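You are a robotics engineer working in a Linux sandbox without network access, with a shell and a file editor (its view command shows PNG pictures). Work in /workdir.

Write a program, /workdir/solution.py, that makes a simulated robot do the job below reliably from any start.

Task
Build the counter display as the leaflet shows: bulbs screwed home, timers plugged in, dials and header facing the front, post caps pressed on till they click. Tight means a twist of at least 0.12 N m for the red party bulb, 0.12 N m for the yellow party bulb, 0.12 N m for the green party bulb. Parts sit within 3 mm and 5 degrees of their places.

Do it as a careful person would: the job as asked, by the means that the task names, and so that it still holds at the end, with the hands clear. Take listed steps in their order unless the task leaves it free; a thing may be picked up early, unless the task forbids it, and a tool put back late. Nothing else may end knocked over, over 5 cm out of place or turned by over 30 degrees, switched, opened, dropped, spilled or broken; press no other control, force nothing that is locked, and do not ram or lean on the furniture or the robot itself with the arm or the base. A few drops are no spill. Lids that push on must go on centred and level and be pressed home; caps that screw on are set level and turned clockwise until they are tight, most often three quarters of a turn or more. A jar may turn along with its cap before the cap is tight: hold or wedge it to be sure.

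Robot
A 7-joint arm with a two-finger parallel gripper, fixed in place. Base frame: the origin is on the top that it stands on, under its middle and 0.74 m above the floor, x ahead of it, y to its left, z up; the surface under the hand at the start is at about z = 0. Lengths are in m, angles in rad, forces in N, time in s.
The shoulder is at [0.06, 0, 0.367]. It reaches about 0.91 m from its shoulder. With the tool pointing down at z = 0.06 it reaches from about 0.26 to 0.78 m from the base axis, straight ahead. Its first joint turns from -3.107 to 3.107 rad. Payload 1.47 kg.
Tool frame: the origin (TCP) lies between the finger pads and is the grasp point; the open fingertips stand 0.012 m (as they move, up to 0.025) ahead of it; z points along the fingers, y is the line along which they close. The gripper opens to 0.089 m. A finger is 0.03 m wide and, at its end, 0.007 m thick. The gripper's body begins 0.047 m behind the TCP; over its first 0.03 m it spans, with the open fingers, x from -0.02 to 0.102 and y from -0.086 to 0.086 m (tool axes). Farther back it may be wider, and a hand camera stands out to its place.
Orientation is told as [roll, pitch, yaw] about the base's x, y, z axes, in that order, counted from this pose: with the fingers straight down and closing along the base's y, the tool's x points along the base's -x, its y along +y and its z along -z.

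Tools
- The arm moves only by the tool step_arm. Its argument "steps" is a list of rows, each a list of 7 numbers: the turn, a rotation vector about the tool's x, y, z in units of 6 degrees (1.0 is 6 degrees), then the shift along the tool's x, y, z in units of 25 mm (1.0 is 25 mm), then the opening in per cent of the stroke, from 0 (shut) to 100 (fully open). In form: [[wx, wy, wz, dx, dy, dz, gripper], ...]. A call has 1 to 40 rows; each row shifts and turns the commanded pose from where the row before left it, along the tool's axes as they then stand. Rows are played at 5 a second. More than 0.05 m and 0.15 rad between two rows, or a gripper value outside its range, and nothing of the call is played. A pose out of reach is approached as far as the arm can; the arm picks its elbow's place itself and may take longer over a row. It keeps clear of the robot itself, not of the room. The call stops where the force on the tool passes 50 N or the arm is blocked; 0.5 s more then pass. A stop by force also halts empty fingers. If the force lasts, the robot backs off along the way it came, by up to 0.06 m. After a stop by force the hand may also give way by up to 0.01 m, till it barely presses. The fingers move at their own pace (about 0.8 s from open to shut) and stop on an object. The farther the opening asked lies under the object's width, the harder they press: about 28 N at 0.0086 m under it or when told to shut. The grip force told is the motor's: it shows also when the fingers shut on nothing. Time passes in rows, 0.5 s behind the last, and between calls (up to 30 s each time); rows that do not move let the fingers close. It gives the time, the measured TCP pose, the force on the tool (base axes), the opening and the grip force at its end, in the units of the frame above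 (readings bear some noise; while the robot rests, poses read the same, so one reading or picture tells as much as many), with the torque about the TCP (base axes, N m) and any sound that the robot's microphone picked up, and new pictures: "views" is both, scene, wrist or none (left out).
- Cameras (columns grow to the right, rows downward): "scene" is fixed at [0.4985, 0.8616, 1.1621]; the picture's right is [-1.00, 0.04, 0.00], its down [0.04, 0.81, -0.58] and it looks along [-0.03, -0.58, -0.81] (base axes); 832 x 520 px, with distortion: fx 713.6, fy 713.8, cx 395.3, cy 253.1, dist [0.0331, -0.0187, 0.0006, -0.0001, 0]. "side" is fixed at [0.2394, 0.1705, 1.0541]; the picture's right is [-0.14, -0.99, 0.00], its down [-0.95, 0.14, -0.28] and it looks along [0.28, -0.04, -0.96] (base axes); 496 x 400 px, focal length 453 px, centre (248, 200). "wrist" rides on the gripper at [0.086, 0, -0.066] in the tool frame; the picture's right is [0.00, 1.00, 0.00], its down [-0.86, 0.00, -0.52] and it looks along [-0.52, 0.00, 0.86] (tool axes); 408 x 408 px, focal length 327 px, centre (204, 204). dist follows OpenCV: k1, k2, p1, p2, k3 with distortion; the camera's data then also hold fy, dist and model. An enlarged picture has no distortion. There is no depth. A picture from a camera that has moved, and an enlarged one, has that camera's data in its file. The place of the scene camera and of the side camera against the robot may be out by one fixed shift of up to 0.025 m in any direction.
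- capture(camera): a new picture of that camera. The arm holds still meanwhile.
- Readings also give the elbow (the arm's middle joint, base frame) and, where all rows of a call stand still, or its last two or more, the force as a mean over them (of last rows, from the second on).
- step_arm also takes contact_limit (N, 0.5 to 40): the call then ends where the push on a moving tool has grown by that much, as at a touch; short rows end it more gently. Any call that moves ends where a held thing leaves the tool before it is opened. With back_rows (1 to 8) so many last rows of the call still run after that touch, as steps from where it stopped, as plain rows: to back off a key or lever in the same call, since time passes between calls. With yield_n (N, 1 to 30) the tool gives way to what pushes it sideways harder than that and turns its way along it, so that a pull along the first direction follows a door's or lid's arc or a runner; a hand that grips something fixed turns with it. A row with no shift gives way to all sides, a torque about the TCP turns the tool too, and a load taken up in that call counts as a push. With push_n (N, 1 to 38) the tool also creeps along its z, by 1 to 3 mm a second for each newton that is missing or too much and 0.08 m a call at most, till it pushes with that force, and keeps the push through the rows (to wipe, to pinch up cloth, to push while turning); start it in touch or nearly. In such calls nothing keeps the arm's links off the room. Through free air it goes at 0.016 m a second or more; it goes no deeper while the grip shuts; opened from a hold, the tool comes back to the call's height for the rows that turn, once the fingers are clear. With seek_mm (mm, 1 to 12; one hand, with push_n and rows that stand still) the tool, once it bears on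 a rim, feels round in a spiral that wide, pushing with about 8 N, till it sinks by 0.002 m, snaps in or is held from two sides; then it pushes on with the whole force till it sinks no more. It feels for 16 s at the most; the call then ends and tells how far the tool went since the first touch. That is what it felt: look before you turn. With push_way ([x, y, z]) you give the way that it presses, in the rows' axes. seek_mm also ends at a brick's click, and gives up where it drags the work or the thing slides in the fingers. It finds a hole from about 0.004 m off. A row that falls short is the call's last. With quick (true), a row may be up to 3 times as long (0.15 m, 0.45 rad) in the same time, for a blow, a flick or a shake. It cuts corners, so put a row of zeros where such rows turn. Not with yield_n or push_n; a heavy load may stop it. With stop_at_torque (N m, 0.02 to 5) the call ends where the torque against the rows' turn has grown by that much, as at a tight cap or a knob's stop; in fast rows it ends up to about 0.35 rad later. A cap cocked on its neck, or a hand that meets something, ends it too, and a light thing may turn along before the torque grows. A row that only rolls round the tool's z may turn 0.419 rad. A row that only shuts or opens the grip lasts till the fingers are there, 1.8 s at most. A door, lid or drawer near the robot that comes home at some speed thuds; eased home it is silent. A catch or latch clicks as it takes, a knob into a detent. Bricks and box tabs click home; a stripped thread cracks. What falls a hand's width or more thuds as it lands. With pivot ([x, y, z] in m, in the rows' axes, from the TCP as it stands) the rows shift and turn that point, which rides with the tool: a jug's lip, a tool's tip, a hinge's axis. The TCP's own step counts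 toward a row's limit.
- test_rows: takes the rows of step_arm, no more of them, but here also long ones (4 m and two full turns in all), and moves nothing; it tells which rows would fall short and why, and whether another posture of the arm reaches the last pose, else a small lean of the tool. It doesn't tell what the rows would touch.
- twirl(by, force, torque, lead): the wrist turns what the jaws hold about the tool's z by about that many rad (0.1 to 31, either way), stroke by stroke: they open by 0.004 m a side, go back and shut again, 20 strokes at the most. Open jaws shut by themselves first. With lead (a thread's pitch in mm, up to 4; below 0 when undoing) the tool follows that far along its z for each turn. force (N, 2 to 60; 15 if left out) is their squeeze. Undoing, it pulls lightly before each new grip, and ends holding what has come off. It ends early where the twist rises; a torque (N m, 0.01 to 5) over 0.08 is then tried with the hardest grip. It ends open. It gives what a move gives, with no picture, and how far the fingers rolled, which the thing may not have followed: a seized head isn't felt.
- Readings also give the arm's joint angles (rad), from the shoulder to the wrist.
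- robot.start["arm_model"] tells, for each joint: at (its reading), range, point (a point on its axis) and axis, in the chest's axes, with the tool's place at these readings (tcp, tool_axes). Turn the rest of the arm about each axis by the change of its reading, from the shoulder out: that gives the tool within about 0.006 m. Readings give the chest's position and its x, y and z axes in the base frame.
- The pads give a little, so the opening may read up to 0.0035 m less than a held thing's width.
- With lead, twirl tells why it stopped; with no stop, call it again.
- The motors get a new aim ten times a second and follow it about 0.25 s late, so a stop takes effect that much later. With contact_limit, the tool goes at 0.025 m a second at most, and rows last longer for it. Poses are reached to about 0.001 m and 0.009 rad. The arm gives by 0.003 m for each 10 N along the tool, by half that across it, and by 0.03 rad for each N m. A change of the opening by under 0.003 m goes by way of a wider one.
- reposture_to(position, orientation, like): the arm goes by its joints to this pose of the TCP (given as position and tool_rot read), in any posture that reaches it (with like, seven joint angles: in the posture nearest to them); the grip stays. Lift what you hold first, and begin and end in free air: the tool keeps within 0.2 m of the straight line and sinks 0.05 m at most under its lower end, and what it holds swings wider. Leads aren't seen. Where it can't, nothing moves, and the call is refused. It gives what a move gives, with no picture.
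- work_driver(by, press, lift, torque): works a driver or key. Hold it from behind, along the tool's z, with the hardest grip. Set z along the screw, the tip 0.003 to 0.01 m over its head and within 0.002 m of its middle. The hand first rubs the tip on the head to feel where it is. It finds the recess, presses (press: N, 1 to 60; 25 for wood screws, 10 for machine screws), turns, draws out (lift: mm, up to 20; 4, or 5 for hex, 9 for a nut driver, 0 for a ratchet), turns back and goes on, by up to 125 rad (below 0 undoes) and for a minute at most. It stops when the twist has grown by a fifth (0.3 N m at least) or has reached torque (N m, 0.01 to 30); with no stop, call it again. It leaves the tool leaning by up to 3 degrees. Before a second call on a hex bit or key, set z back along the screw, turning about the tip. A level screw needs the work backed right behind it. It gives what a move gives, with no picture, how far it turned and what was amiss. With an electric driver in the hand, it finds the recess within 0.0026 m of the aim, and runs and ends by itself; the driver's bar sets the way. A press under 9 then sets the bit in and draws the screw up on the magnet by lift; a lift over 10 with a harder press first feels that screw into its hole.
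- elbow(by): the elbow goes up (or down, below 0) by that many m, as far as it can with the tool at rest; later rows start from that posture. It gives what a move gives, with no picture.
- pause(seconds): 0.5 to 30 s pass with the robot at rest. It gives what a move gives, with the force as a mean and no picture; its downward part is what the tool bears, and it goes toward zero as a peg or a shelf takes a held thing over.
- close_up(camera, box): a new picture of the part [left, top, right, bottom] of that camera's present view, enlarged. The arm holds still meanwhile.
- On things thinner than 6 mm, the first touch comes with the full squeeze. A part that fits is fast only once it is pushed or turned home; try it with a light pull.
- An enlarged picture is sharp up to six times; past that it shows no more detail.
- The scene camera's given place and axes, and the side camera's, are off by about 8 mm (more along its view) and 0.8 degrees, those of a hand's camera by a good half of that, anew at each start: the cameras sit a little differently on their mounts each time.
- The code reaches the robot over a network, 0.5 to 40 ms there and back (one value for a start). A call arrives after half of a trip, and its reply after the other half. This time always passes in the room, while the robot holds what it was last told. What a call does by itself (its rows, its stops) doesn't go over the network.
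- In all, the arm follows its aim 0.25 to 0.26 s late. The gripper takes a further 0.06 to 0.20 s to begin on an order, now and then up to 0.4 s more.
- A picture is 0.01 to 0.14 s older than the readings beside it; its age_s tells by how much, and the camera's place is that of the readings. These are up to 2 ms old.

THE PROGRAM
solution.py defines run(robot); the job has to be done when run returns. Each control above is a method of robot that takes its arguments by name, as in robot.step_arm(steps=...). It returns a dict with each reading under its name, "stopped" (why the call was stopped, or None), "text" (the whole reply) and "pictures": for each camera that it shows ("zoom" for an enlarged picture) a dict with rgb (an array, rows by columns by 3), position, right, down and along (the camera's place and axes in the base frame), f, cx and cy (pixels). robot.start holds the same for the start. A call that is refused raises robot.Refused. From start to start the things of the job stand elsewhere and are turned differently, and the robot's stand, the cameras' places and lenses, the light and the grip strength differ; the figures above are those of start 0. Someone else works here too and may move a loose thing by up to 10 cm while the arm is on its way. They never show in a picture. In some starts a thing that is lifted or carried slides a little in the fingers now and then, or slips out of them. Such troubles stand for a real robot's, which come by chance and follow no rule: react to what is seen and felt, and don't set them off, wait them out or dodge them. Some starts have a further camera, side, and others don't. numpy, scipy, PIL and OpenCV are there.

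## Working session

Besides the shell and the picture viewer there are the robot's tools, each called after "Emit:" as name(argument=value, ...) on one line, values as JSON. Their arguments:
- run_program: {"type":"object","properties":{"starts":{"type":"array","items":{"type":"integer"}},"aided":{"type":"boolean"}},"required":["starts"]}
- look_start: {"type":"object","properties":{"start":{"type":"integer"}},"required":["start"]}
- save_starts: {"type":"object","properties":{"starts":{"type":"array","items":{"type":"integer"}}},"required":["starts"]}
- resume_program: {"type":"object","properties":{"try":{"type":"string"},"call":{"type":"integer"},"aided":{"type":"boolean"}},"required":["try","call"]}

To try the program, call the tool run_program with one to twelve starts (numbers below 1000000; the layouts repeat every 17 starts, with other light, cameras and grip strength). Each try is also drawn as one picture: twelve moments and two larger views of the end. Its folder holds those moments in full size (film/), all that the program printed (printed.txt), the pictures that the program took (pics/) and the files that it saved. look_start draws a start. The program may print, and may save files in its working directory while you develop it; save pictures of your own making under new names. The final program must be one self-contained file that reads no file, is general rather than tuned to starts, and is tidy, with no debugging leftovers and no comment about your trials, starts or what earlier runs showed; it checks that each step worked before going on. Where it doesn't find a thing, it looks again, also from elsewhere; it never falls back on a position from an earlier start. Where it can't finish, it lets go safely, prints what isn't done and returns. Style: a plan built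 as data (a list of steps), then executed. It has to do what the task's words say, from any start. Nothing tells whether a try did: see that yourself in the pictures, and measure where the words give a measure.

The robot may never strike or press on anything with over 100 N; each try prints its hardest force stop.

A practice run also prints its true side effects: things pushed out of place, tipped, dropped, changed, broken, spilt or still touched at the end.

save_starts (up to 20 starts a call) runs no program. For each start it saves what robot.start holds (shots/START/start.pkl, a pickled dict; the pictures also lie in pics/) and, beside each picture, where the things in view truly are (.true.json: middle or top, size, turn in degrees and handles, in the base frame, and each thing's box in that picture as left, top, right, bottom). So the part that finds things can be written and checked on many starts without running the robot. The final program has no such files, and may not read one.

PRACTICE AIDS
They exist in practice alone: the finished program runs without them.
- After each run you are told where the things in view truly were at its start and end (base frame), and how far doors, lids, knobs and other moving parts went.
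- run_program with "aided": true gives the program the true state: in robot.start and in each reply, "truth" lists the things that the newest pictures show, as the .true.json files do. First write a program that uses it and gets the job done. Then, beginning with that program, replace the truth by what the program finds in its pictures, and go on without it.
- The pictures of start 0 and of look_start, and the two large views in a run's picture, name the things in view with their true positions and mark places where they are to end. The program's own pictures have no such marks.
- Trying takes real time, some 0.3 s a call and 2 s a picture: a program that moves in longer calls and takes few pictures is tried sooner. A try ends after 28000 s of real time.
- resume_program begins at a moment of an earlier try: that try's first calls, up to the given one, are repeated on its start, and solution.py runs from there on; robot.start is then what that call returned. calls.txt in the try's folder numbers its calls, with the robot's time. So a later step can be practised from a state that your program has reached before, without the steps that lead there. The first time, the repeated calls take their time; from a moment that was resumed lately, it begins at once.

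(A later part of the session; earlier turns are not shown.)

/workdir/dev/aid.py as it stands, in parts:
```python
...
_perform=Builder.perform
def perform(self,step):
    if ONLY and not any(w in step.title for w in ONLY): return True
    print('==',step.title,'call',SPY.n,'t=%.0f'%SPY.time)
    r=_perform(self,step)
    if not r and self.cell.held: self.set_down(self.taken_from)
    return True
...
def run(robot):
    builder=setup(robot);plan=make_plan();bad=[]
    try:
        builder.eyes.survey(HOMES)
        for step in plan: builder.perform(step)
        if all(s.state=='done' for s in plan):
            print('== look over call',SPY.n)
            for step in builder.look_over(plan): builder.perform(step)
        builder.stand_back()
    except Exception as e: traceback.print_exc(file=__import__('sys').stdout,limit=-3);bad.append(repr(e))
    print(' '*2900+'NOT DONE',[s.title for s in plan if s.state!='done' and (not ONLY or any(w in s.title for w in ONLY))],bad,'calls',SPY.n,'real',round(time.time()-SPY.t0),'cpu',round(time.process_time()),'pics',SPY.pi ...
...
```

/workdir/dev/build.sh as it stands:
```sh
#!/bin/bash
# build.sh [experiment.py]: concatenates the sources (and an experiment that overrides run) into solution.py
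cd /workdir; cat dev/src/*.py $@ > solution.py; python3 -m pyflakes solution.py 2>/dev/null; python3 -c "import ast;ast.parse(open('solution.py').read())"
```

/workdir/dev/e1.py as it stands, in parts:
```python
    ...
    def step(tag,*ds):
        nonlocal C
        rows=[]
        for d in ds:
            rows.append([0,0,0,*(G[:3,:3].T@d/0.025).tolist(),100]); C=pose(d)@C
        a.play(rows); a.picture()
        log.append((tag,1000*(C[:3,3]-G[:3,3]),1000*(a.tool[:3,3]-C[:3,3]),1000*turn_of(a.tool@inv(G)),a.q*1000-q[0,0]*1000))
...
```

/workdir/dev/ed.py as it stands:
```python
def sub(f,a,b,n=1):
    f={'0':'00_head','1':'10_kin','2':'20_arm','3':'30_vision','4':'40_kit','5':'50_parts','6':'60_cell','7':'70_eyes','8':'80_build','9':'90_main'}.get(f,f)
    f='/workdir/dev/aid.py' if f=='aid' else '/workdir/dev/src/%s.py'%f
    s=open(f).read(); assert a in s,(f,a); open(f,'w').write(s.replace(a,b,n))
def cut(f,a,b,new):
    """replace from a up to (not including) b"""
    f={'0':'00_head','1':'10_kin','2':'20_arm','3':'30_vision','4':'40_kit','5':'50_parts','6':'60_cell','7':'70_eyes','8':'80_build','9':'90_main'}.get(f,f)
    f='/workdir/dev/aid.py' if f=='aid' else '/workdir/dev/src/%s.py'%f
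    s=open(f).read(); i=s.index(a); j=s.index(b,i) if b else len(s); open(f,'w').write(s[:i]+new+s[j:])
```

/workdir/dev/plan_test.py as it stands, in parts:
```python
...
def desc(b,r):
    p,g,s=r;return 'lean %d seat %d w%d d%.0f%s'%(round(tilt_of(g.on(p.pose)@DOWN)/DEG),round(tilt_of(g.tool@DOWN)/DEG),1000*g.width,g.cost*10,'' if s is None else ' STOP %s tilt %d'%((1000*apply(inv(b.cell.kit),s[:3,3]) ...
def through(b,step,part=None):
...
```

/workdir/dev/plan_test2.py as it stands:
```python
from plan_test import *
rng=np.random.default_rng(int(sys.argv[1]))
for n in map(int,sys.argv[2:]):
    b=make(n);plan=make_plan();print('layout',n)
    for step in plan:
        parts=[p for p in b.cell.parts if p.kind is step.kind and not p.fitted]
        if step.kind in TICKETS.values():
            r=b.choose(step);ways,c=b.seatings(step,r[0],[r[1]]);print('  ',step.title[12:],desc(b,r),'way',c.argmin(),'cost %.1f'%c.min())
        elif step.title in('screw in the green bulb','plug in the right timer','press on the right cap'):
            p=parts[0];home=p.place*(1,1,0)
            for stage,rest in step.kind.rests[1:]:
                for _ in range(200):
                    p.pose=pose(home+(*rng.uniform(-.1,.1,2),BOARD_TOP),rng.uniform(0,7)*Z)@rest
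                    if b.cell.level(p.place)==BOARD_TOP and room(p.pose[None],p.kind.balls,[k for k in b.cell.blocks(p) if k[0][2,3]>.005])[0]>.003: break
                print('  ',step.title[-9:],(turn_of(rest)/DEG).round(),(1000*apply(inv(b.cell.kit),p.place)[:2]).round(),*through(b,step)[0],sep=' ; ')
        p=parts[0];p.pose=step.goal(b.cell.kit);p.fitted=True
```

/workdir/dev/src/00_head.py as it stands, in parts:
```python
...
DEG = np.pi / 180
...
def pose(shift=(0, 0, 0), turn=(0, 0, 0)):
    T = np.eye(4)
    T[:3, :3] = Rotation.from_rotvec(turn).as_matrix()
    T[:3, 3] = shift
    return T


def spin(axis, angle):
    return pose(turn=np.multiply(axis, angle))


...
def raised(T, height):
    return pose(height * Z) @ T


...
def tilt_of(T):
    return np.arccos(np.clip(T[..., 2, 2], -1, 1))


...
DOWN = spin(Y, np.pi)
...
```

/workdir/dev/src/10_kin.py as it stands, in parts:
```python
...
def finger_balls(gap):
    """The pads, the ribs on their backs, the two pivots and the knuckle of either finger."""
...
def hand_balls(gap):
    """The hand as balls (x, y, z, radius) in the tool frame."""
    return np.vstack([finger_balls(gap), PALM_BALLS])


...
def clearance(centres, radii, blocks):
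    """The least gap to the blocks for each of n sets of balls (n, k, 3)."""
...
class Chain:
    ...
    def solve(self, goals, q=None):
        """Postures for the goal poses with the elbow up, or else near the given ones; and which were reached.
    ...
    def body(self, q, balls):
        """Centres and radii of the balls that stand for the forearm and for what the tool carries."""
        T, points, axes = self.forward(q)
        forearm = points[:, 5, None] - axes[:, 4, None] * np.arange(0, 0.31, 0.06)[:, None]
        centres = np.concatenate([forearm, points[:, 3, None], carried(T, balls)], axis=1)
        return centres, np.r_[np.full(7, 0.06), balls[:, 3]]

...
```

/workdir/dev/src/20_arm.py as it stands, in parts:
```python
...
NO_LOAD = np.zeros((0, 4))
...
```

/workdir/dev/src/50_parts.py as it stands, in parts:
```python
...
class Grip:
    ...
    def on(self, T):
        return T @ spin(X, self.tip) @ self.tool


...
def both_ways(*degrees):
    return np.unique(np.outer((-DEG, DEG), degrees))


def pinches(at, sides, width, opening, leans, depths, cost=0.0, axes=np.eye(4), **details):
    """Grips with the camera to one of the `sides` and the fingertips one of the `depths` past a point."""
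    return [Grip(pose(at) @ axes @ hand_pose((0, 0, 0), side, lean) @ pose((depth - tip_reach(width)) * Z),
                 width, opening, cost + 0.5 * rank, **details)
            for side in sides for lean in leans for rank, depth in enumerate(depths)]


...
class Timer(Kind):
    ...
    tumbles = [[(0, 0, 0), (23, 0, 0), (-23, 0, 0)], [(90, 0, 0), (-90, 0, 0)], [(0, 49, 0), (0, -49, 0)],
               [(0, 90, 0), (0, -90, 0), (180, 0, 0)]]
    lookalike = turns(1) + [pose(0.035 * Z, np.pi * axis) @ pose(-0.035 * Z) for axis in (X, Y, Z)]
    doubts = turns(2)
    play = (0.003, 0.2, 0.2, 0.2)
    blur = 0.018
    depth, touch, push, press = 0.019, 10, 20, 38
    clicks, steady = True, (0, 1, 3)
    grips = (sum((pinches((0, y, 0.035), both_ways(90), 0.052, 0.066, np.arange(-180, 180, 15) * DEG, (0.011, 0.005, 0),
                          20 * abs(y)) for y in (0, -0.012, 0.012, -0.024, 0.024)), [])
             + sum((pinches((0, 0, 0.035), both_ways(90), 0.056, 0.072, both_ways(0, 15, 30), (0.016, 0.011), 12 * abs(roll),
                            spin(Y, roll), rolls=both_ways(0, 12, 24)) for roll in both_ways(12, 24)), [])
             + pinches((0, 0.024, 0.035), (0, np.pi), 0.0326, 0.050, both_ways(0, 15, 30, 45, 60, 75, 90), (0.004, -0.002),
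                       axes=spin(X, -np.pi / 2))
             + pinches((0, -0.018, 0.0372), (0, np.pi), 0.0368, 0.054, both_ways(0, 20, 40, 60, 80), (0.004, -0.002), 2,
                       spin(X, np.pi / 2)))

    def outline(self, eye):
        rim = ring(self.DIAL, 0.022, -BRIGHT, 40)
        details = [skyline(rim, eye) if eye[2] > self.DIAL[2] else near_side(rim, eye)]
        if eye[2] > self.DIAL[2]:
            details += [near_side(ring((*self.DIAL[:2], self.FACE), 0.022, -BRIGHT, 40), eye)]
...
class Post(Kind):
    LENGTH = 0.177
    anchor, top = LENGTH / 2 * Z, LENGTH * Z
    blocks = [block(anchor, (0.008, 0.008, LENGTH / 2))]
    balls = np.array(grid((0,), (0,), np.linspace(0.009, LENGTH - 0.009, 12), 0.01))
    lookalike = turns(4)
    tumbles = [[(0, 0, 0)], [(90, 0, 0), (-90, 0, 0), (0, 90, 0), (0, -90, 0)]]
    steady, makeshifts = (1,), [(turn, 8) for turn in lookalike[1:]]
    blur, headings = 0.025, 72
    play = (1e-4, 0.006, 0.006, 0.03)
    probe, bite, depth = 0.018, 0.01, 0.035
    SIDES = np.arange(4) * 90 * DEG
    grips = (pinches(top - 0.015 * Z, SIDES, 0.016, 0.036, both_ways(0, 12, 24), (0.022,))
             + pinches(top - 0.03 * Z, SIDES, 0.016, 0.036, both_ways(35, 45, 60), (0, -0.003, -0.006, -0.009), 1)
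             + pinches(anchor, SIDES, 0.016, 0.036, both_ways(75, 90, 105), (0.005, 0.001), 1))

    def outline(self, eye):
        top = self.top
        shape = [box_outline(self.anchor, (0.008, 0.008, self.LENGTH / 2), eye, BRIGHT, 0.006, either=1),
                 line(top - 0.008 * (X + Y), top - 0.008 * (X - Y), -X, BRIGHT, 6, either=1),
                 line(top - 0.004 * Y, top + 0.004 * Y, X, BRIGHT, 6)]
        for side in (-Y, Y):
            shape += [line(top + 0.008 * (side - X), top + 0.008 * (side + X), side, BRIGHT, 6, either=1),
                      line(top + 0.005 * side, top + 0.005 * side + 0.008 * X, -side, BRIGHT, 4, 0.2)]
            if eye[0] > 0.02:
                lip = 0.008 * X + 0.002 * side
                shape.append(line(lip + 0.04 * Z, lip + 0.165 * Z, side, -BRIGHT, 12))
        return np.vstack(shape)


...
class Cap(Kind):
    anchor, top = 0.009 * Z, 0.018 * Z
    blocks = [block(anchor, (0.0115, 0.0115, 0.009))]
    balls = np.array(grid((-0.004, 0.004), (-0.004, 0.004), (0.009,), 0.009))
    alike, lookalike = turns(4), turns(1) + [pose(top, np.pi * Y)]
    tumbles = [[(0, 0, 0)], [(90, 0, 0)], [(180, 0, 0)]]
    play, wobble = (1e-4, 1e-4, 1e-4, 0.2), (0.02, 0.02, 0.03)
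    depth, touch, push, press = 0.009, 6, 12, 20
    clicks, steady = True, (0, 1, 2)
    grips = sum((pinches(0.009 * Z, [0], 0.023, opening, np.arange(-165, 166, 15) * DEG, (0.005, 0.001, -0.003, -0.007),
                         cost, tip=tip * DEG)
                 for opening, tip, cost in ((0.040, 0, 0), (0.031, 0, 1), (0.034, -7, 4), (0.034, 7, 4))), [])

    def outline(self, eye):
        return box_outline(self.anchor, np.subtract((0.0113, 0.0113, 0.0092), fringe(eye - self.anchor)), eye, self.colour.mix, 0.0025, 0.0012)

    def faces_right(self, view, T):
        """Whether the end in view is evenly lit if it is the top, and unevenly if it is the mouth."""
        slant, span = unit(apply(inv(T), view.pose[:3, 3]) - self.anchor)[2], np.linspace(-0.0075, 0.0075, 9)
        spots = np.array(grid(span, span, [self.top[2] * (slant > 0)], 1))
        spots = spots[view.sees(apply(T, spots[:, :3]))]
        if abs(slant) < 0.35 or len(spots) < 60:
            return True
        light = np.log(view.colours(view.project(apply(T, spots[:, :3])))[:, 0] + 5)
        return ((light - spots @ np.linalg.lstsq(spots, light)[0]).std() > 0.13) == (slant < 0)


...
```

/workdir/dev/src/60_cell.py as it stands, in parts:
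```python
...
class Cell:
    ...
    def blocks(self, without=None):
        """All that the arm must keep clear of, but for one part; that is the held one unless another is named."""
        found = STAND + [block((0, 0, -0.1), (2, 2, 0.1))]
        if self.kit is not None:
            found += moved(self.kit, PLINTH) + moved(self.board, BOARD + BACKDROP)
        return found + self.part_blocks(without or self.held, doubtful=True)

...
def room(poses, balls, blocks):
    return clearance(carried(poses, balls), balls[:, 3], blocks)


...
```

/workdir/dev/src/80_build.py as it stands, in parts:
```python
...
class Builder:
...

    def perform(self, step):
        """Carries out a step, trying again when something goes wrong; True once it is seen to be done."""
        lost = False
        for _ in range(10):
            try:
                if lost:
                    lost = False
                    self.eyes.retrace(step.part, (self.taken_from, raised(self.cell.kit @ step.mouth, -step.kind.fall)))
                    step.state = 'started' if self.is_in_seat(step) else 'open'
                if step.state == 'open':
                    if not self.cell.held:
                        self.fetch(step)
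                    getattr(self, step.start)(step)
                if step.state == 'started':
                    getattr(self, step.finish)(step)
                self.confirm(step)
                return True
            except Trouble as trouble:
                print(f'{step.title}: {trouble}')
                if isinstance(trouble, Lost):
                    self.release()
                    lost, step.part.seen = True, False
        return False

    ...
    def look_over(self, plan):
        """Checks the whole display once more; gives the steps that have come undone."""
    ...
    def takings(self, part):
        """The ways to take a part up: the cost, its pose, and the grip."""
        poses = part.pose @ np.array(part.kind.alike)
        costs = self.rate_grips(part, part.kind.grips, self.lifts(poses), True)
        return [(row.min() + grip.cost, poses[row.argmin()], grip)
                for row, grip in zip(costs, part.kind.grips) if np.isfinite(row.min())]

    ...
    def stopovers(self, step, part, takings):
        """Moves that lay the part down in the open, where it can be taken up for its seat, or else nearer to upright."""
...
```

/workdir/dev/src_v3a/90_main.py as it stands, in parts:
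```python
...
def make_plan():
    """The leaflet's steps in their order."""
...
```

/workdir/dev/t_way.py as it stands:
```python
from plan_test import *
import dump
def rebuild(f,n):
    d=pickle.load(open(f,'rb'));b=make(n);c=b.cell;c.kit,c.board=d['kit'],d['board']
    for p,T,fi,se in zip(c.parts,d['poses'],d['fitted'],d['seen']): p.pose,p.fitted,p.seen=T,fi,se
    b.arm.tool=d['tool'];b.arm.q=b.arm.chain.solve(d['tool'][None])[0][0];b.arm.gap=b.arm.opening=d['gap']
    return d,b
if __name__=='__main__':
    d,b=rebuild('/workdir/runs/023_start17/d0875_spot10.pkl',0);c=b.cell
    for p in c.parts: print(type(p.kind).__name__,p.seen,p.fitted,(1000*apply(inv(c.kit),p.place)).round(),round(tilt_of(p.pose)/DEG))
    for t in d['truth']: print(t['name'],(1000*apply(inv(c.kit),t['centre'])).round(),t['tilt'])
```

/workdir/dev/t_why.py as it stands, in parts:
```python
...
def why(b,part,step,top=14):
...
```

View /tmp/m.png

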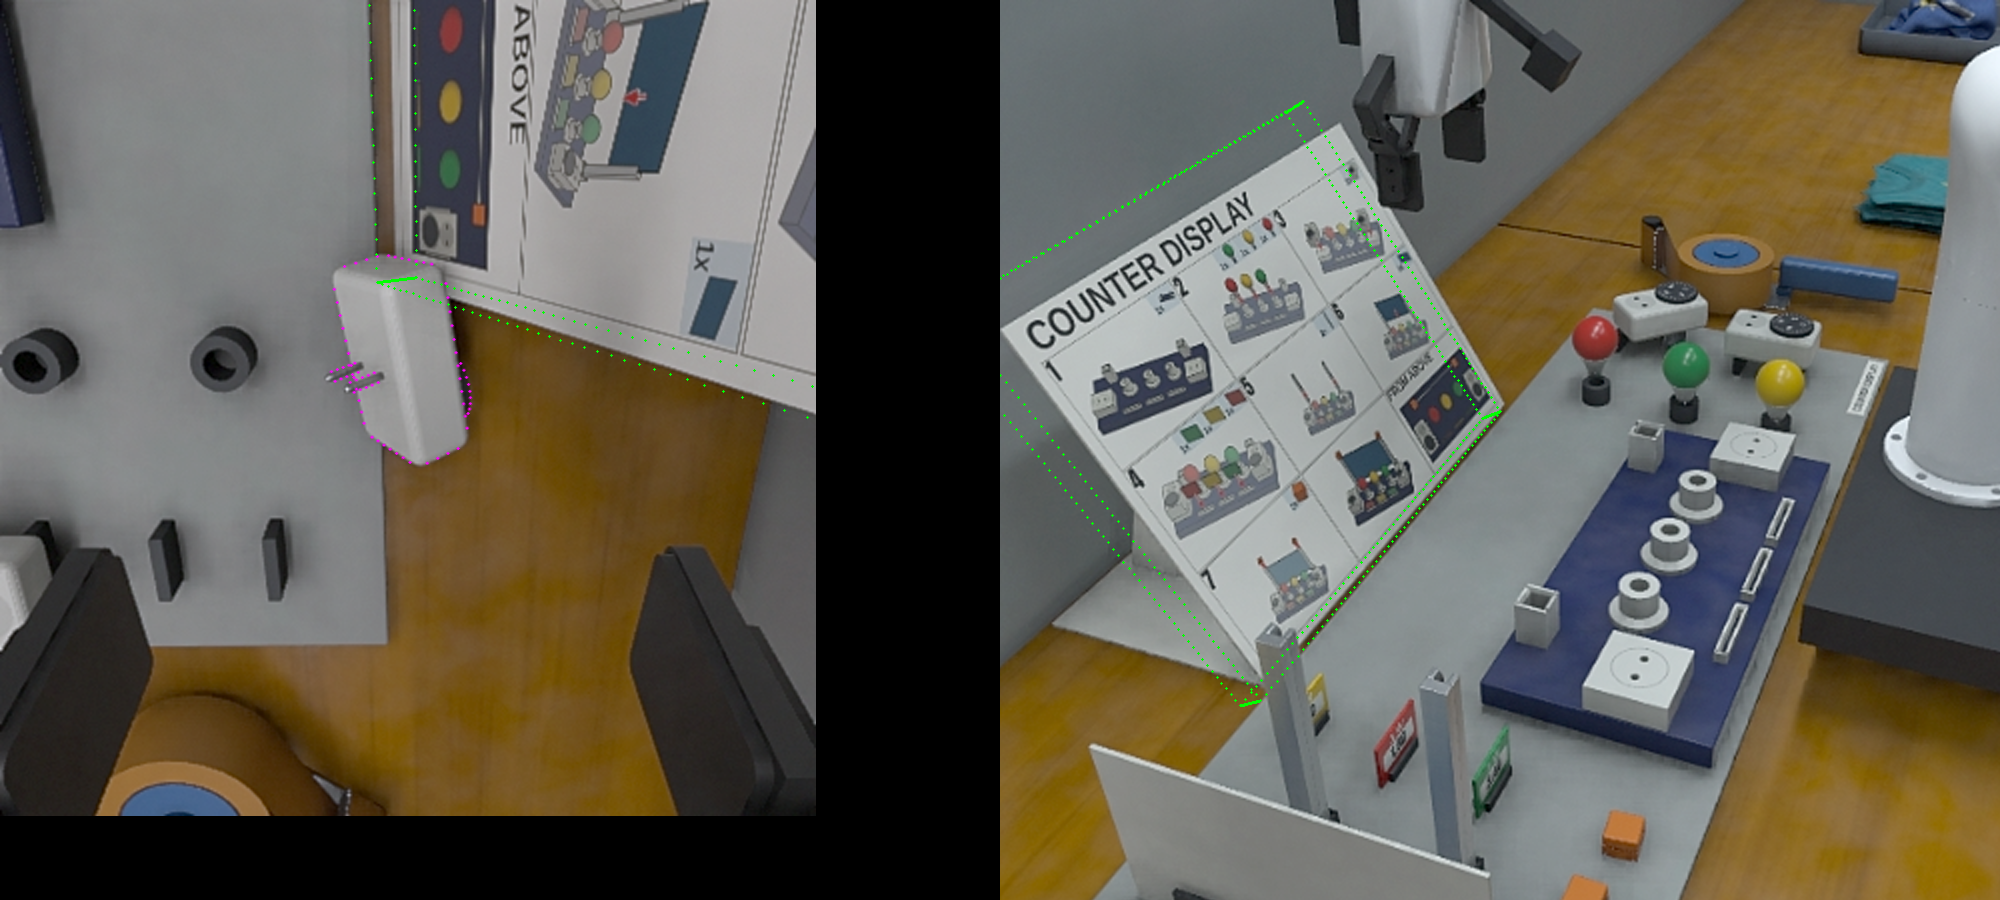

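```bash
cd /workdir/dev; cat > t_way3.py <<'EOF'
from t_way import *
f=glob.glob('/workdir/runs/023_start19/d0233_spot*.pkl')[0]
d,b=rebuild(f,2);c=b.cell;p=c.parts[d['part']];step=make_plan()[3];step.part=p
print(through(b,step)[0])
EOF
python3 t_way3.py; (timeout 550 python3 plan_test2.py 1 0 2 > /tmp/p1.txt 2>&1 &  timeout 550 python3 plan_test2.py 2 7 3 > /tmp/p2.txt 2>&1; wait); cat /tmp/p1.txt /tmp/p2.txt | cut -c1-260
```

```text
['FAIL']
layout 0
   ; reen bulb ; [73.  0.  0.] ; [211. 129.] ; lean 20 seat 56 w45 d30 (1s)
   ; ght timer ; [23.  0.  0.] ; [343.  80.] ; lean 8 seat 15 w52 d10 (1s)
   ; ght timer ; [-23.   0.   0.] ; [418. 190.] ; lean 23 seat 0 w52 d0 (1s)
   ; ght timer ; [90.  0.  0.] ; [412. 202.] ; lean 30 seat 60 w52 d15 (1s)
   ; ght timer ; [-90.   0.   0.] ; [305. 168.] ; lean 30 seat 60 w52 d15 (1s)
   ; ght timer ; [ 0. 49.  0.] ; [421.  76.] ; lean 49 seat 90 w32 d0 STOP [129. 194.] tilt 89 (11s) ; lean 30 seat 60 w52 d12 (1s)
   ; ght timer ; [  0. -49.   0.] ; [363. 229.] ; lean 38 seat 38 w56 d55 STOP [110. 150.] tilt 23 (10s) ; lean 23 seat 0 w52 d0 (1s)
   ; ght timer ; [ 0. 90.  0.] ; [378. 218.] ; lean 45 seat 90 w32 d5 STOP [-105.  185.] tilt 89 (12s) ; lean 45 seat 45 w52 d12 (1s)
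   ; ght timer ; [  0. -90.   0.] ; [385. 225.] ; lean 45 seat 90 w32 d5 STOP [ -5. 185.] tilt 89 (9s) ; lean 60 seat 30 w52 d10 (1s)
   ; ght timer ; [180.   0.   0.] ; [308. 225.] ; lean 30 seat 150 w52 d0 STOP [-14. 151.] tilt 89 (9s) ; lean 45 seat 45 w52 d10 (1s)
   red ticket lean 12 seat 12 w3 d10 way 0 cost 1.1
   yellow ticket lean 0 seat 0 w3 d10 way 0 cost 0.7
   green ticket lean 0 seat 0 w3 d10 way 0 cost 1.4
   ; right cap ; [90.  0.  0.] ; [-273.   19.] ; lean 30 seat 60 w23 d5 (1s)
   ; right cap ; [180.   0.   0.] ; [-285.  -55.] ; lean 30 seat 150 w23 d15 STOP [-258.  -49.] tilt 89 (6s) ; lean 30 seat 60 w23 d5 (1s)
layout 2
   ; reen bulb ; [73.  0.  0.] ; [266.  32.] ; lean 13 seat 64 w45 d30 (0s)
   ; ght timer ; [23.  0.  0.] ; [299. 166.] ; lean 7 seat 30 w52 d10 (1s)
   ; ght timer ; [-23.   0.   0.] ; [308. 118.] ; lean 23 seat 0 w52 d0 STOP [-60. 160.] tilt 0 (14s) ; lean 15 seat 15 w52 d7 (2s)
   ; ght timer ; [90.  0.  0.] ; [415.  71.] ; lean 30 seat 60 w52 d12 (1s)
   ; ght timer ; [-90.   0.   0.] ; [302. 123.] ; lean 45 seat 45 w52 d0 STOP [-48. 167.] tilt 23 (13s) ; lean 38 seat 15 w52 d7 (1s)
   ; ght timer ; [ 0. 49.  0.] ; [314. 217.] ; lean 51 seat 15 w52 d10 (1s)
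   ; ght timer ; [  0. -49.   0.] ; [303. 103.] ; lean 51 seat 15 w52 d15 (0s)
   ; ght timer ; [ 0. 90.  0.] ; [423.  52.] ; lean 45 seat 90 w32 d0 STOP [-77. 190.] tilt 89 (8s) ; lean 30 seat 60 w52 d12 (1s)
   ; ght timer ; [  0. -90.   0.] ; [425.  54.] ; lean 0 seat 90 w32 d0 STOP [-30. 143.] tilt 89 (1s) ; lean 30 seat 90 w32 d0 STOP [-77. 130.] tilt 89 (5s) ; lean 45 seat 45 w52 d15 (1s)
   ; ght timer ; [180.   0.   0.] ; [272. 214.] ; lean 30 seat 150 w52 d0 STOP [-30. 178.] tilt 89 (6s) ; lean 45 seat 45 w52 d12 (1s)
   red ticket lean 0 seat 0 w3 d10 way 0 cost 1.7
   yellow ticket lean 12 seat 12 w3 d10 way 0 cost 1.1
   green ticket lean 20 seat 20 w50 d20 way 0 cost 1.5
   ; right cap ; [90.  0.  0.] ; [-261.  -15.] ; lean 0 seat 90 w23 d0 STOP [-264.  -48.] tilt 89 (4s) ; lean 30 seat 60 w23 d0 (1s)
   ; right cap ; [180.   0.   0.] ; [-277.  -59.] ; lean 30 seat 150 w23 d15 STOP [-264.  -48.] tilt 89 (4s) ; lean 30 seat 60 w23 d0 (1s)
layout 7
   ; reen bulb ; [73.  0.  0.] ; [172. 151.] ; lean 28 seat 45 w45 d10 (1s)
   ; ght timer ; [23.  0.  0.] ; [402. 155.] ; lean 8 seat 15 w52 d10 (1s)
   ; ght timer ; [-23.   0.   0.] ; [408.  86.] ; lean 8 seat 15 w52 d5 (1s)
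   ; ght timer ; [90.  0.  0.] ; [411. 234.] ; lean 45 seat 45 w52 d12 (1s)
   ; ght timer ; [-90.   0.   0.] ; [382.  76.] ; lean 15 seat 75 w52 d0 STOP [152. 153.] tilt 23 (9s) ; lean 23 seat 0 w52 d0 (1s)
   ; ght timer ; [ 0. 49.  0.] ; [269. 224.] ; lean 49 seat 0 w52 d15 (0s)
   ; ght timer ; [  0. -49.   0.] ; [428. 169.] ; lean 49 seat 90 w32 d0 STOP [ 58. 190.] tilt 89 (10s) ; lean 45 seat 45 w52 d12 (1s)
   ; ght timer ; [ 0. 90.  0.] ; [424.  77.] ; lean 50 seat 90 w36 d20 STOP [123. 190.] tilt 89 (8s) ; lean 45 seat 45 w52 d10 (1s)
   ; ght timer ; [  0. -90.   0.] ; [390. 212.] ; lean 45 seat 90 w32 d0 STOP [ 58. 190.] tilt 89 (7s) ; lean 45 seat 45 w52 d12 (0s)
   ; ght timer ; [180.   0.   0.] ; [297.  69.] ; lean 45 seat 135 w52 d10 STOP [170. 143.] tilt 89 (6s) ; lean 45 seat 45 w52 d10 (1s)
   red ticket lean 24 seat 24 w3 d5 way 1 cost 0.9
   yellow ticket lean 12 seat 12 w3 d10 way 1 cost 0.5
   green ticket lean 12 seat 12 w3 d10 way 1 cost 0.5
   ; right cap ; [90.  0.  0.] ; [-218.  -69.] ; lean 30 seat 120 w23 d55 STOP [-51. 160.] tilt 89 (4s) ; lean 30 seat 60 w23 d10 (1s)
   ; right cap ; [180.   0.   0.] ; [-323.  -24.] ; lean 30 seat 150 w23 d15 STOP [-69. 160.] tilt 89 (6s) ; lean 30 seat 60 w23 d5 (1s)
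layout 3
   ; reen bulb ; [73.  0.  0.] ; [190. 161.] ; lean 28 seat 45 w45 d5 (1s)
   ; ght timer ; [23.  0.  0.] ; [276. 208.] ; lean 23 seat 0 w52 d5 (1s)
   ; ght timer ; [-23.   0.   0.] ; [282. 119.] ; lean 8 seat 15 w52 d5 (1s)
   ; ght timer ; [90.  0.  0.] ; [378. 219.] ; lean 30 seat 60 w52 d12 (1s)
   ; ght timer ; [-90.   0.   0.] ; [423.  71.] ; lean 30 seat 60 w52 d0 STOP [-48. 153.] tilt 23 (12s) ; lean 23 seat 0 w52 d0 (1s)
   ; ght timer ; [ 0. 49.  0.] ; [420. 220.] ; lean 29 seat 28 w56 d55 STOP [ 40. 160.] tilt 0 (19s) ; lean 0 seat 0 w52 d0 (1s)
   ; ght timer ; [  0. -49.   0.] ; [279.  48.] ; lean 49 seat 0 w52 d12 (1s)
   ; ght timer ; [ 0. 90.  0.] ; [405.  96.] ; lean 30 seat 90 w32 d0 STOP [158. 190.] tilt 89 (5s) ; lean 30 seat 60 w52 d12 (0s)
   ; ght timer ; [  0. -90.   0.] ; [330. 230.] ; lean 45 seat 90 w32 d0 STOP [ 23. 190.] tilt 89 (7s) ; lean 45 seat 45 w52 d12 (1s)
   ; ght timer ; [180.   0.   0.] ; [338. 222.] ; lean 30 seat 150 w52 d10 STOP [-30. 178.] tilt 89 (10s) ; lean 45 seat 45 w52 d12 (1s)
   red ticket lean 10 seat 10 w50 d20 way 0 cost 0.2
   yellow ticket lean 0 seat 0 w3 d10 way 0 cost 0.6
   green ticket lean 10 seat 10 w50 d20 way 0 cost 0.9
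   ; right cap ; [90.  0.  0.] ; [-325.  -21.] ; lean 0 seat 90 w23 d0 STOP [-255.  -32.] tilt 89 (4s) ; lean 30 seat 60 w23 d5 (1s)
   ; right cap ; [180.   0.   0.] ; [-254.  -50.] ; lean 30 seat 150 w23 d15 STOP [-260.  -49.] tilt 89 (4s) ; lean 30 seat 60 w23 d5 (2s)
```

```bash
cd /workdir/dev; python3 - <<'EOF'
from ed import *
cut('5','    grips = (sum((pinches((0, y, 0.035)','             + pinches((0, 0.024, 0.035), (0, np.pi), 0.0326','''    grips = (sum((pinches((0, y, 0.035), both_ways(90), 0.052, 0.066, np.arange(-180, 180, 15) * DEG, (0.011, 0.005, 0),
                          20 * abs(y)) for y in (0, -0.012, 0.012, -0.024, 0.024)), [])
             + sum((pinches((0, y, 0.035), both_ways(90), 0.056, 0.072, both_ways(0, 15, 30, 45), (0.016, 0.011),
                            12 * abs(roll), spin(Y, roll), rolls=both_ways(0, 12, 24))
                    for y, angles in ((0, (12, 24)), (0.024, (42, 60, 120, 138, 162))) for roll in both_ways(*angles)), [])
''')
EOF
bash build.sh; python3 t_way3.py; python3 t_reg.py spot 11,12 2>&1 | tail -25 | cut -c1-170; cat t_reg.py
```

```text
['FAIL']
Traceback (most recent call last):
  File "/workdir/dev/t_reg.py", line 34, in <module>
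    fs=[f for i in IDX[k] for f in sorted(glob.glob('/workdir/runs/%s_start*/d*_%s%d.pkl'%(runs,tag,i)))]
                   ~~~^^^
KeyError: '11'
"""t_reg.py TAG KINDS [RUNGLOB]: replays dumps, prints statistics and the worst cases"""
from dump import *
import os,re
from multiprocessing import Pool
tag,kinds=sys.argv[1],sys.argv[2].split(',');runs=sys.argv[3] if len(sys.argv)>3 else '02[0-9]'
IDX={'bulb':(0,1,2),'timer':(3,4),'ticket':(5,6,7),'post':(8,9),'header':(10,),'cap':(11,12)}
import solution as S
LAST={}
_fit=S.fit
def fit_(*a,**k):
    LAST['fit']=r=_fit(*a,**k);return r
S.fit=fit_
def one(f):
    d,eyes,views,part=load(f);kind=part.kind;t,G=truth(d,part);mid=MID[type(kind)]*Z;extra=''
    if tag=='spot':
        off=norm(apply(part.pose,mid)-t['centre']);ok=eyes.track(part,views[0])
        if not ok and (off>.007 or abs(tilt_of(part.pose)/DEG-t['tilt'])>8): return None
        r=settle(views[:1],kind,part.pose,0 if ok else .008)[1]
    elif tag=='hold':
        eyes.view=lambda box=None:views[-1];rolls=(0,)
        if isinstance(kind,Bulb): rolls=kind.SLIGHT
        eyes.check_hold(views[0],rolls);part.pose=d['tool']@eyes.cell.hold;ok=True;r=LAST['fit']
    else:
        plan=make_plan();goal=min([s.goal(d['kit']) for s in plan if s.kind is kind],key=lambda g:norm(apply(g,mid)-t['centre']))
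        if norm(apply(goal,mid)-t['centre'])>.0025: return None
        part.pose=goal
        for n in range(1,len(views)+1):
            ok=eyes.shows_home(part,goal,views[:n])
            if ok: break
        r=LAST['fit'];extra='views %d mis %.2f'%(n,misplacement(kind,part.pose,kind.nearest(goal,part.pose)))
    e=1000*(apply(part.pose,mid)-t['centre'])
    return ok,e,tilt_of(part.pose)/DEG-t['tilt'],r.support,r.count,f.split('/')[-2][:3]+':'+f.split('start')[-1].replace('/d',':')[:-4],extra,t['tilt']
for k in kinds:
    fs=[f for i in IDX[k] for f in sorted(glob.glob('/workdir/runs/%s_start*/d*_%s%d.pkl'%(runs,tag,i)))]
    with Pool(2) as p: R=[r for r in p.map(one,fs) if r]
    E=np.array([r[1] for r in R if r[0]]);T=np.array([r[2] for r in R if r[0]]);S_=np.array([r[3] for r in R])
    print('##',k,len(R),'fails',sum(not r[0] for r in R),'mean',E.mean(0),'xy50/90',np.percentile(norm(E[:,:2],axis=1),(50,90)),'z50/90',np.percentile(abs(E[:,2]),(50,90)),'tilt50/90',np.percentile(abs(T),(50,90)),'sup5/25/50',np.percentile(S_,(5,25,50)))
    for r in sorted(R,key=lambda r:-(100*(not r[0])+norm(r[1])+abs(r[2])/2))[:int(os.environ.get('N',5))]: print('  ',r[5],r[0],r[1].round(1),'dtilt %.1f/%d sup %.2f n %d'%(r[2],r[7],r[3],r[4]),r[6])
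```

```bash
cd /workdir/dev; python3 t_reg.py spot cap 2>&1 | cut -c1-200;  python3 t_reg.py confirm cap,post,ticket,header 02[23] 2>&1 | cut -c1-200; cat > t_way3.py <<'EOF'
from t_way import *
f=glob.glob('/workdir/runs/023_start19/d0233_spot*.pkl')[0]
d,b=rebuild(f,2);c=b.cell;p=c.parts[d['part']];step=make_plan()[3];step.part=p
tk=b.takings(p);print(len(tk),[(round(c_,1),desc(b,(p,g,None))) for c_,T,g in tk][:10])
if tk:
    mv=b.stopovers(step,p,tk);print([round(m[0],1) for m in mv])
print(inv(c.kit)@p.pose, p.seen)
EOF
python3 t_way3.py
```

```text
## cap 133 fails 29 mean [-0.19  0.6   0.06] xy50/90 [0.86 2.98] z50/90 [0.07 1.58] tilt50/90 [ 0.   10.28] sup5/25/50 [0.61 0.8  0.93]
   022:6:0317_spot12 False [ 1.2  1.2 -1.6] dtilt -6.6/90 sup 0.57 n 26 
   022:6:0235_spot12 False [ 0.9  1.3 -1.1] dtilt -7.3/90 sup 0.63 n 29 
   022:6:0406_spot12 False [ 1.1  0.9 -2.5] dtilt -4.7/90 sup 0.57 n 26 
   022:6:0353_spot12 False [ 1.2  1.  -1.3] dtilt -5.5/90 sup 0.65 n 30 
   022:6:0394_spot12 False [ 1.  -0.6 -3.3] dtilt 0.9/90 sup 0.52 n 24 
## cap 10 fails 0 mean [0.27 0.01 0.12] xy50/90 [0.81 1.15] z50/90 [0.19 0.37] tilt50/90 [1.1  2.28] sup5/25/50 [0.76 0.89 0.93]
   023:23:0469_confirm11 True [-0.6 -0.2 -0.1] dtilt 4.7/0 sup 0.66 n 33 views 1 mis 0.96
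   023:23:0534_confirm12 True [-0.8  0.2  0.4] dtilt 2.0/0 sup 0.94 n 47 views 1 mis 0.43
   023:19:0649_confirm11 True [0.8 0.8 0.2] dtilt 1.0/0 sup 1.00 n 50 views 1 mis 0.22
   022:14:0181_confirm11 True [0.7 0.8 0.3] dtilt 1.0/0 sup 0.96 n 48 views 1 mis 0.20
   023:20:0542_confirm11 True [ 1.  -0.8 -0.2] dtilt 0.5/0 sup 0.88 n 44 views 1 mis 0.23
## post 17 fails 0 mean [ 0.18 -0.31 -2.07] xy50/90 [1.24 2.33] z50/90 [1.59 3.74] tilt50/90 [0.73 1.47] sup5/25/50 [0.81 0.85 0.87]
   023:20:0549_confirm8 True [-1.7  0.8 -7.4] dtilt 1.9/0 sup 0.82 n 45 views 1 mis 0.96
   023:20:0434_confirm8 True [ 2.4 -2.  -3.8] dtilt 1.3/0 sup 0.78 n 58 views 1 mis 0.68
   023:23:0350_confirm8 True [ 1.  -2.  -3.7] dtilt 1.4/0 sup 0.85 n 63 views 1 mis 0.73
   022:14:0094_confirm8 True [ 2.3 -0.8 -3.4] dtilt 1.6/0 sup 0.85 n 63 views 1 mis 0.82
   022:6:0062_confirm8 True [-1.2 -1.5 -2.9] dtilt 1.2/0 sup 0.91 n 67 views 1 mis 0.60
## ticket 20 fails 0 mean [-0.03 -0.17  0.16] xy50/90 [0.65 1.06] z50/90 [0.41 0.77] tilt50/90 [0.97 1.68] sup5/25/50 [0.85 0.91 0.96]
   023:17:0760_confirm5 True [0.6 0.2 1.3] dtilt 1.8/0 sup 0.90 n 61 views 1 mis 0.48
   023:31:0385_confirm7 True [0.6 0.2 0.1] dtilt 2.7/0 sup 1.00 n 30 views 2 mis 0.54
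   023:24:0294_confirm7 True [ 0.5 -0.9  0.5] dtilt 1.0/0 sup 0.93 n 63 views 1 mis 0.20
   022:3:0336_confirm6 True [-0.1 -0.9  0.5] dtilt 1.2/0 sup 0.91 n 64 views 1 mis 0.36
   023:24:0249_confirm5 True [-0.3 -1.1  0.8] dtilt 0.6/0 sup 0.99 n 67 views 1 mis 0.26
## header 4 fails 0 mean [ 0.3  -0.89  0.18] xy50/90 [1.06 1.89] z50/90 [0.56 0.67] tilt50/90 [0.17 0.23] sup5/25/50 [0.98 0.98 0.99]
   023:20:0493_confirm10 True [ 1.2 -1.7 -0.6] dtilt 0.2/0 sup 1.00 n 55 views 1 mis 0.06
   023:23:0441_confirm10 True [-0.6 -1.2  0.5] dtilt 0.1/0 sup 0.98 n 53 views 1 mis 0.18
   023:19:0599_confirm10 True [ 0.6 -0.4  0.1] dtilt 0.2/0 sup 1.00 n 55 views 1 mis 0.09
   023:24:0368_confirm10 True [ 0.  -0.2  0.7] dtilt 0.2/0 sup 0.98 n 53 views 1 mis 0.24
0 []
[[ 0.03 -0.98 -0.17  0.25]
 [-0.52 -0.16  0.84  0.22]
 [-0.85  0.07 -0.52  0.05]
 [ 0.    0.    0.    1.  ]] True
```

```bash
cd /workdir/dev; python3 - <<'EOF'
from ed import *
sub('5','    play = (1e-4, 0.006, 0.006, 0.03)','    play, wobble = (1e-4, 0.006, 0.006, 0.03), (0.003, 0.003, 0.03)')
sub('5','(0.02, 0.02, 0.03)','(0.008, 0.008, 0.03)')
EOF
bash build.sh; cat >> t_way3.py <<'EOF'
from t_why import why
why(b,p,step,14)
for g in p.kind.grips:
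    T=g.on(p.pose);Ts=np.array([T@pose(-.06*Z),T,raised(T,.04)]);balls=np.vstack([hand_balls(g.opening),finger_balls(g.width)]);r=room(Ts,balls,c.blocks(p))
    if r.min()>0 and tilt_of(T@DOWN)<65*DEG:
        q,ok=c.chain.solve(Ts);print(desc(b,(p,g,None)),1000*r,ok,1000*clearance(*c.chain.body(q,NO_LOAD),c.blocks(p)))
EOF
python3 t_way3.py
```

```text
0 []
[[ 0.03 -0.98 -0.17  0.25]
 [-0.52 -0.16  0.84  0.22]
 [-0.85  0.07 -0.52  0.05]
 [ 0.    0.    0.    1.  ]] True
gap 8.0 backdrop [   0.    0. -247.   55.] [ True  True] | w36 cost 2.5 lean 45 cam az -98 handle az -41 seat inf
gap 7.2 table [ 12. -31.  18.   4.] [ True  True] | w36 cost 2.0 lean 45 cam az -98 handle az -41 seat inf
gap 7.2 table [-12.  31.  18.   4.] [False  True] | w36 cost 2.5 lean 60 cam az 65 handle az -58 seat inf
gap 4.2 table [-12.  31.  18.   4.] [False  True] | w36 cost 2.0 lean 60 cam az 65 handle az -58 seat inf
gap 1.4 backdrop [-40.  -8. -85.  19.] [ True  True] | w36 cost 2.5 lean 34 cam az -86 handle az -15 seat inf
gap 0.6 backdrop [-40.  -8. -85.  19.] [ True  True] | w36 cost 2.0 lean 34 cam az -86 handle az -15 seat inf
gap 0.5 backdrop [ 93.   0. -79.  22.] [ True  True] | w36 cost 2.0 lean 34 cam az 93 handle az -15 seat inf
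gap 0.3 backdrop [ 93.   0. -79.  22.] [ True  True] | w36 cost 2.5 lean 34 cam az 93 handle az -15 seat inf
gap -2.5 backdrop [ 93.   0. -79.  22.] [ True  True] | w36 cost 2.5 lean 45 cam az 81 handle az -41 seat inf
gap -3.0 table [ 93.   0. -79.  22.] [False  True] | w36 cost 2.5 lean 60 cam az -114 handle az -58 seat inf
gap -3.8 backdrop [ 93.   0. -79.  22.] [ True  True] | w36 cost 2.0 lean 45 cam az 81 handle az -41 seat inf
gap -6.0 table [ 93.   0. -79.  22.] [False  True] | w36 cost 2.0 lean 60 cam az -114 handle az -58 seat inf
gap -6.4 board [  3. -44.   7.   4.] [False  True] | w52 cost 1.5 lean 58 cam az 86 handle az 173 seat inf
gap -6.4 board [-3. 44.  7.  4.] [False  True] | w52 cost 1.5 lean 58 cam az -93 handle az 173 seat inf
-- seatable
lean 60 seat 90 w36 d20 [ 4.06  4.19 28.23] [False  True  True] [73.23 71.16 71.48]
lean 60 seat 90 w36 d25 [ 1.32  7.16 28.73] [False  True  True] [73.87 68.85 69.13]
```

```bash
cd /workdir/dev; python3 - <<'EOF'
from ed import *
sub('5','''                    for y, angles in ((0, (12, 24)), (0.024, (42, 60, 120, 138, 162))) for roll in both_ways(*angles)), [])''','''                    for y, angles in ((0, (12, 24)), (0.026, STEEP), (-0.026, STEEP)) for roll in both_ways(*angles)), [])''') if 0 else None
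cut('5','             + sum((pinches((0, y, 0.035), both_ways(90), 0.056','             + pinches((0, 0.024, 0.035), (0, np.pi), 0.0326','''             + sum((pinches((0, y, 0.035), both_ways(90), 0.056, 0.072, both_ways(0, 15, 35), (0.016, 0.011),
                            12 * abs(roll), spin(Y, roll), rolls=both_ways(0, 12, 24))
                    for roll in both_ways(12, 24, 42, 60, 120, 138, 162)
                    for y in ((0,) if abs(roll) < 0.5 else (-0.026, 0.026))), [])
''')
EOF
bash build.sh; python3 t_way3.py | head -12
```

```text
22 [(np.float64(32.0), 'lean 25 seat 136 w56 d294'), (np.float64(31.4), 'lean 17 seat 138 w56 d294'), (np.float64(31.5), 'lean 20 seat 136 w56 d294'), (np.float64(31.4), 'lean 20 seat 136 w56 d294'), (np.float64(32.2), 'lean 17 seat 138 w56 d294'), (np.float64(33.5), 'lean 25 seat 136 w56 d294'), (np.float64(26.8), 'lean 39 seat 114 w56 d251'), (np.float64(26.6), 'lean 39 seat 114 w56 d256'), (np.float64(25.9), 'lean 19 seat 119 w56 d251'), (np.float64(26.0), 'lean 19 seat 119 w56 d256')]
[np.float64(35.0), np.float64(33.9), np.float64(35.2), np.float64(34.1), np.float64(inf), np.float64(inf), np.float64(inf), np.float64(inf), np.float64(inf), np.float64(inf), np.float64(inf), np.float64(inf), np.float64(inf), np.float64(inf)]
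[[ 0.03 -0.98 -0.17  0.25]
 [-0.52 -0.16  0.84  0.22]
 [-0.85  0.07 -0.52  0.05]
 [ 0.    0.    0.    1.  ]] True
gap 12.2 board [-12. -32.  18.   4.] [ True  True] | w56 cost 25.6 lean 4 cam az 98 handle az -60 seat inf
gap 12.2 board [12. 32. 18.  4.] [ True  True] | w56 cost 25.6 lean 4 cam az -81 handle az -60 seat inf
gap 10.8 board [-12.  32.  18.   4.] [ True  True] | w56 cost 25.6 lean 11 cam az -80 handle az 91 seat inf
gap 10.8 board [ 12. -32.  18.   4.] [ True  True] | w56 cost 25.6 lean 11 cam az 99 handle az 91 seat inf
gap 9.5 board [-12. -32.  18.   4.] [ True  True] | w56 cost 25.6 lean 18 cam az 98 handle az -76 seat inf
gap 9.5 board [12. 32. 18.  4.] [ True  True] | w56 cost 25.6 lean 18 cam az -81 handle az -76 seat inf
```

```bash
cd /workdir/dev; python3 - <<'EOF'
from ed import *
sub('8','def perform(self, step):','def perform(self, step, tries=10):')
sub('8','''        for _ in range(10):
            try:
                if lost:''','''        for _ in range(tries):
            try:
                if lost:''')
sub('9','''        for step in builder.look_over(plan):
            builder.perform(step)''','''        for step in builder.look_over(plan):
            builder.perform(step, 1 if step.state == 'started' else 10)''')
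sub('aid','def perform(self,step):','def perform(self,step,tries=10):')
sub('aid','r=_perform(self,step)','r=_perform(self,step,tries)')
sub('aid','for step in builder.look_over(plan): builder.perform(step)',"for step in builder.look_over(plan): builder.perform(step,1 if step.state=='started' else 10)")
EOF
bash build.sh dev/aid.py
```

```text
(no output)
```

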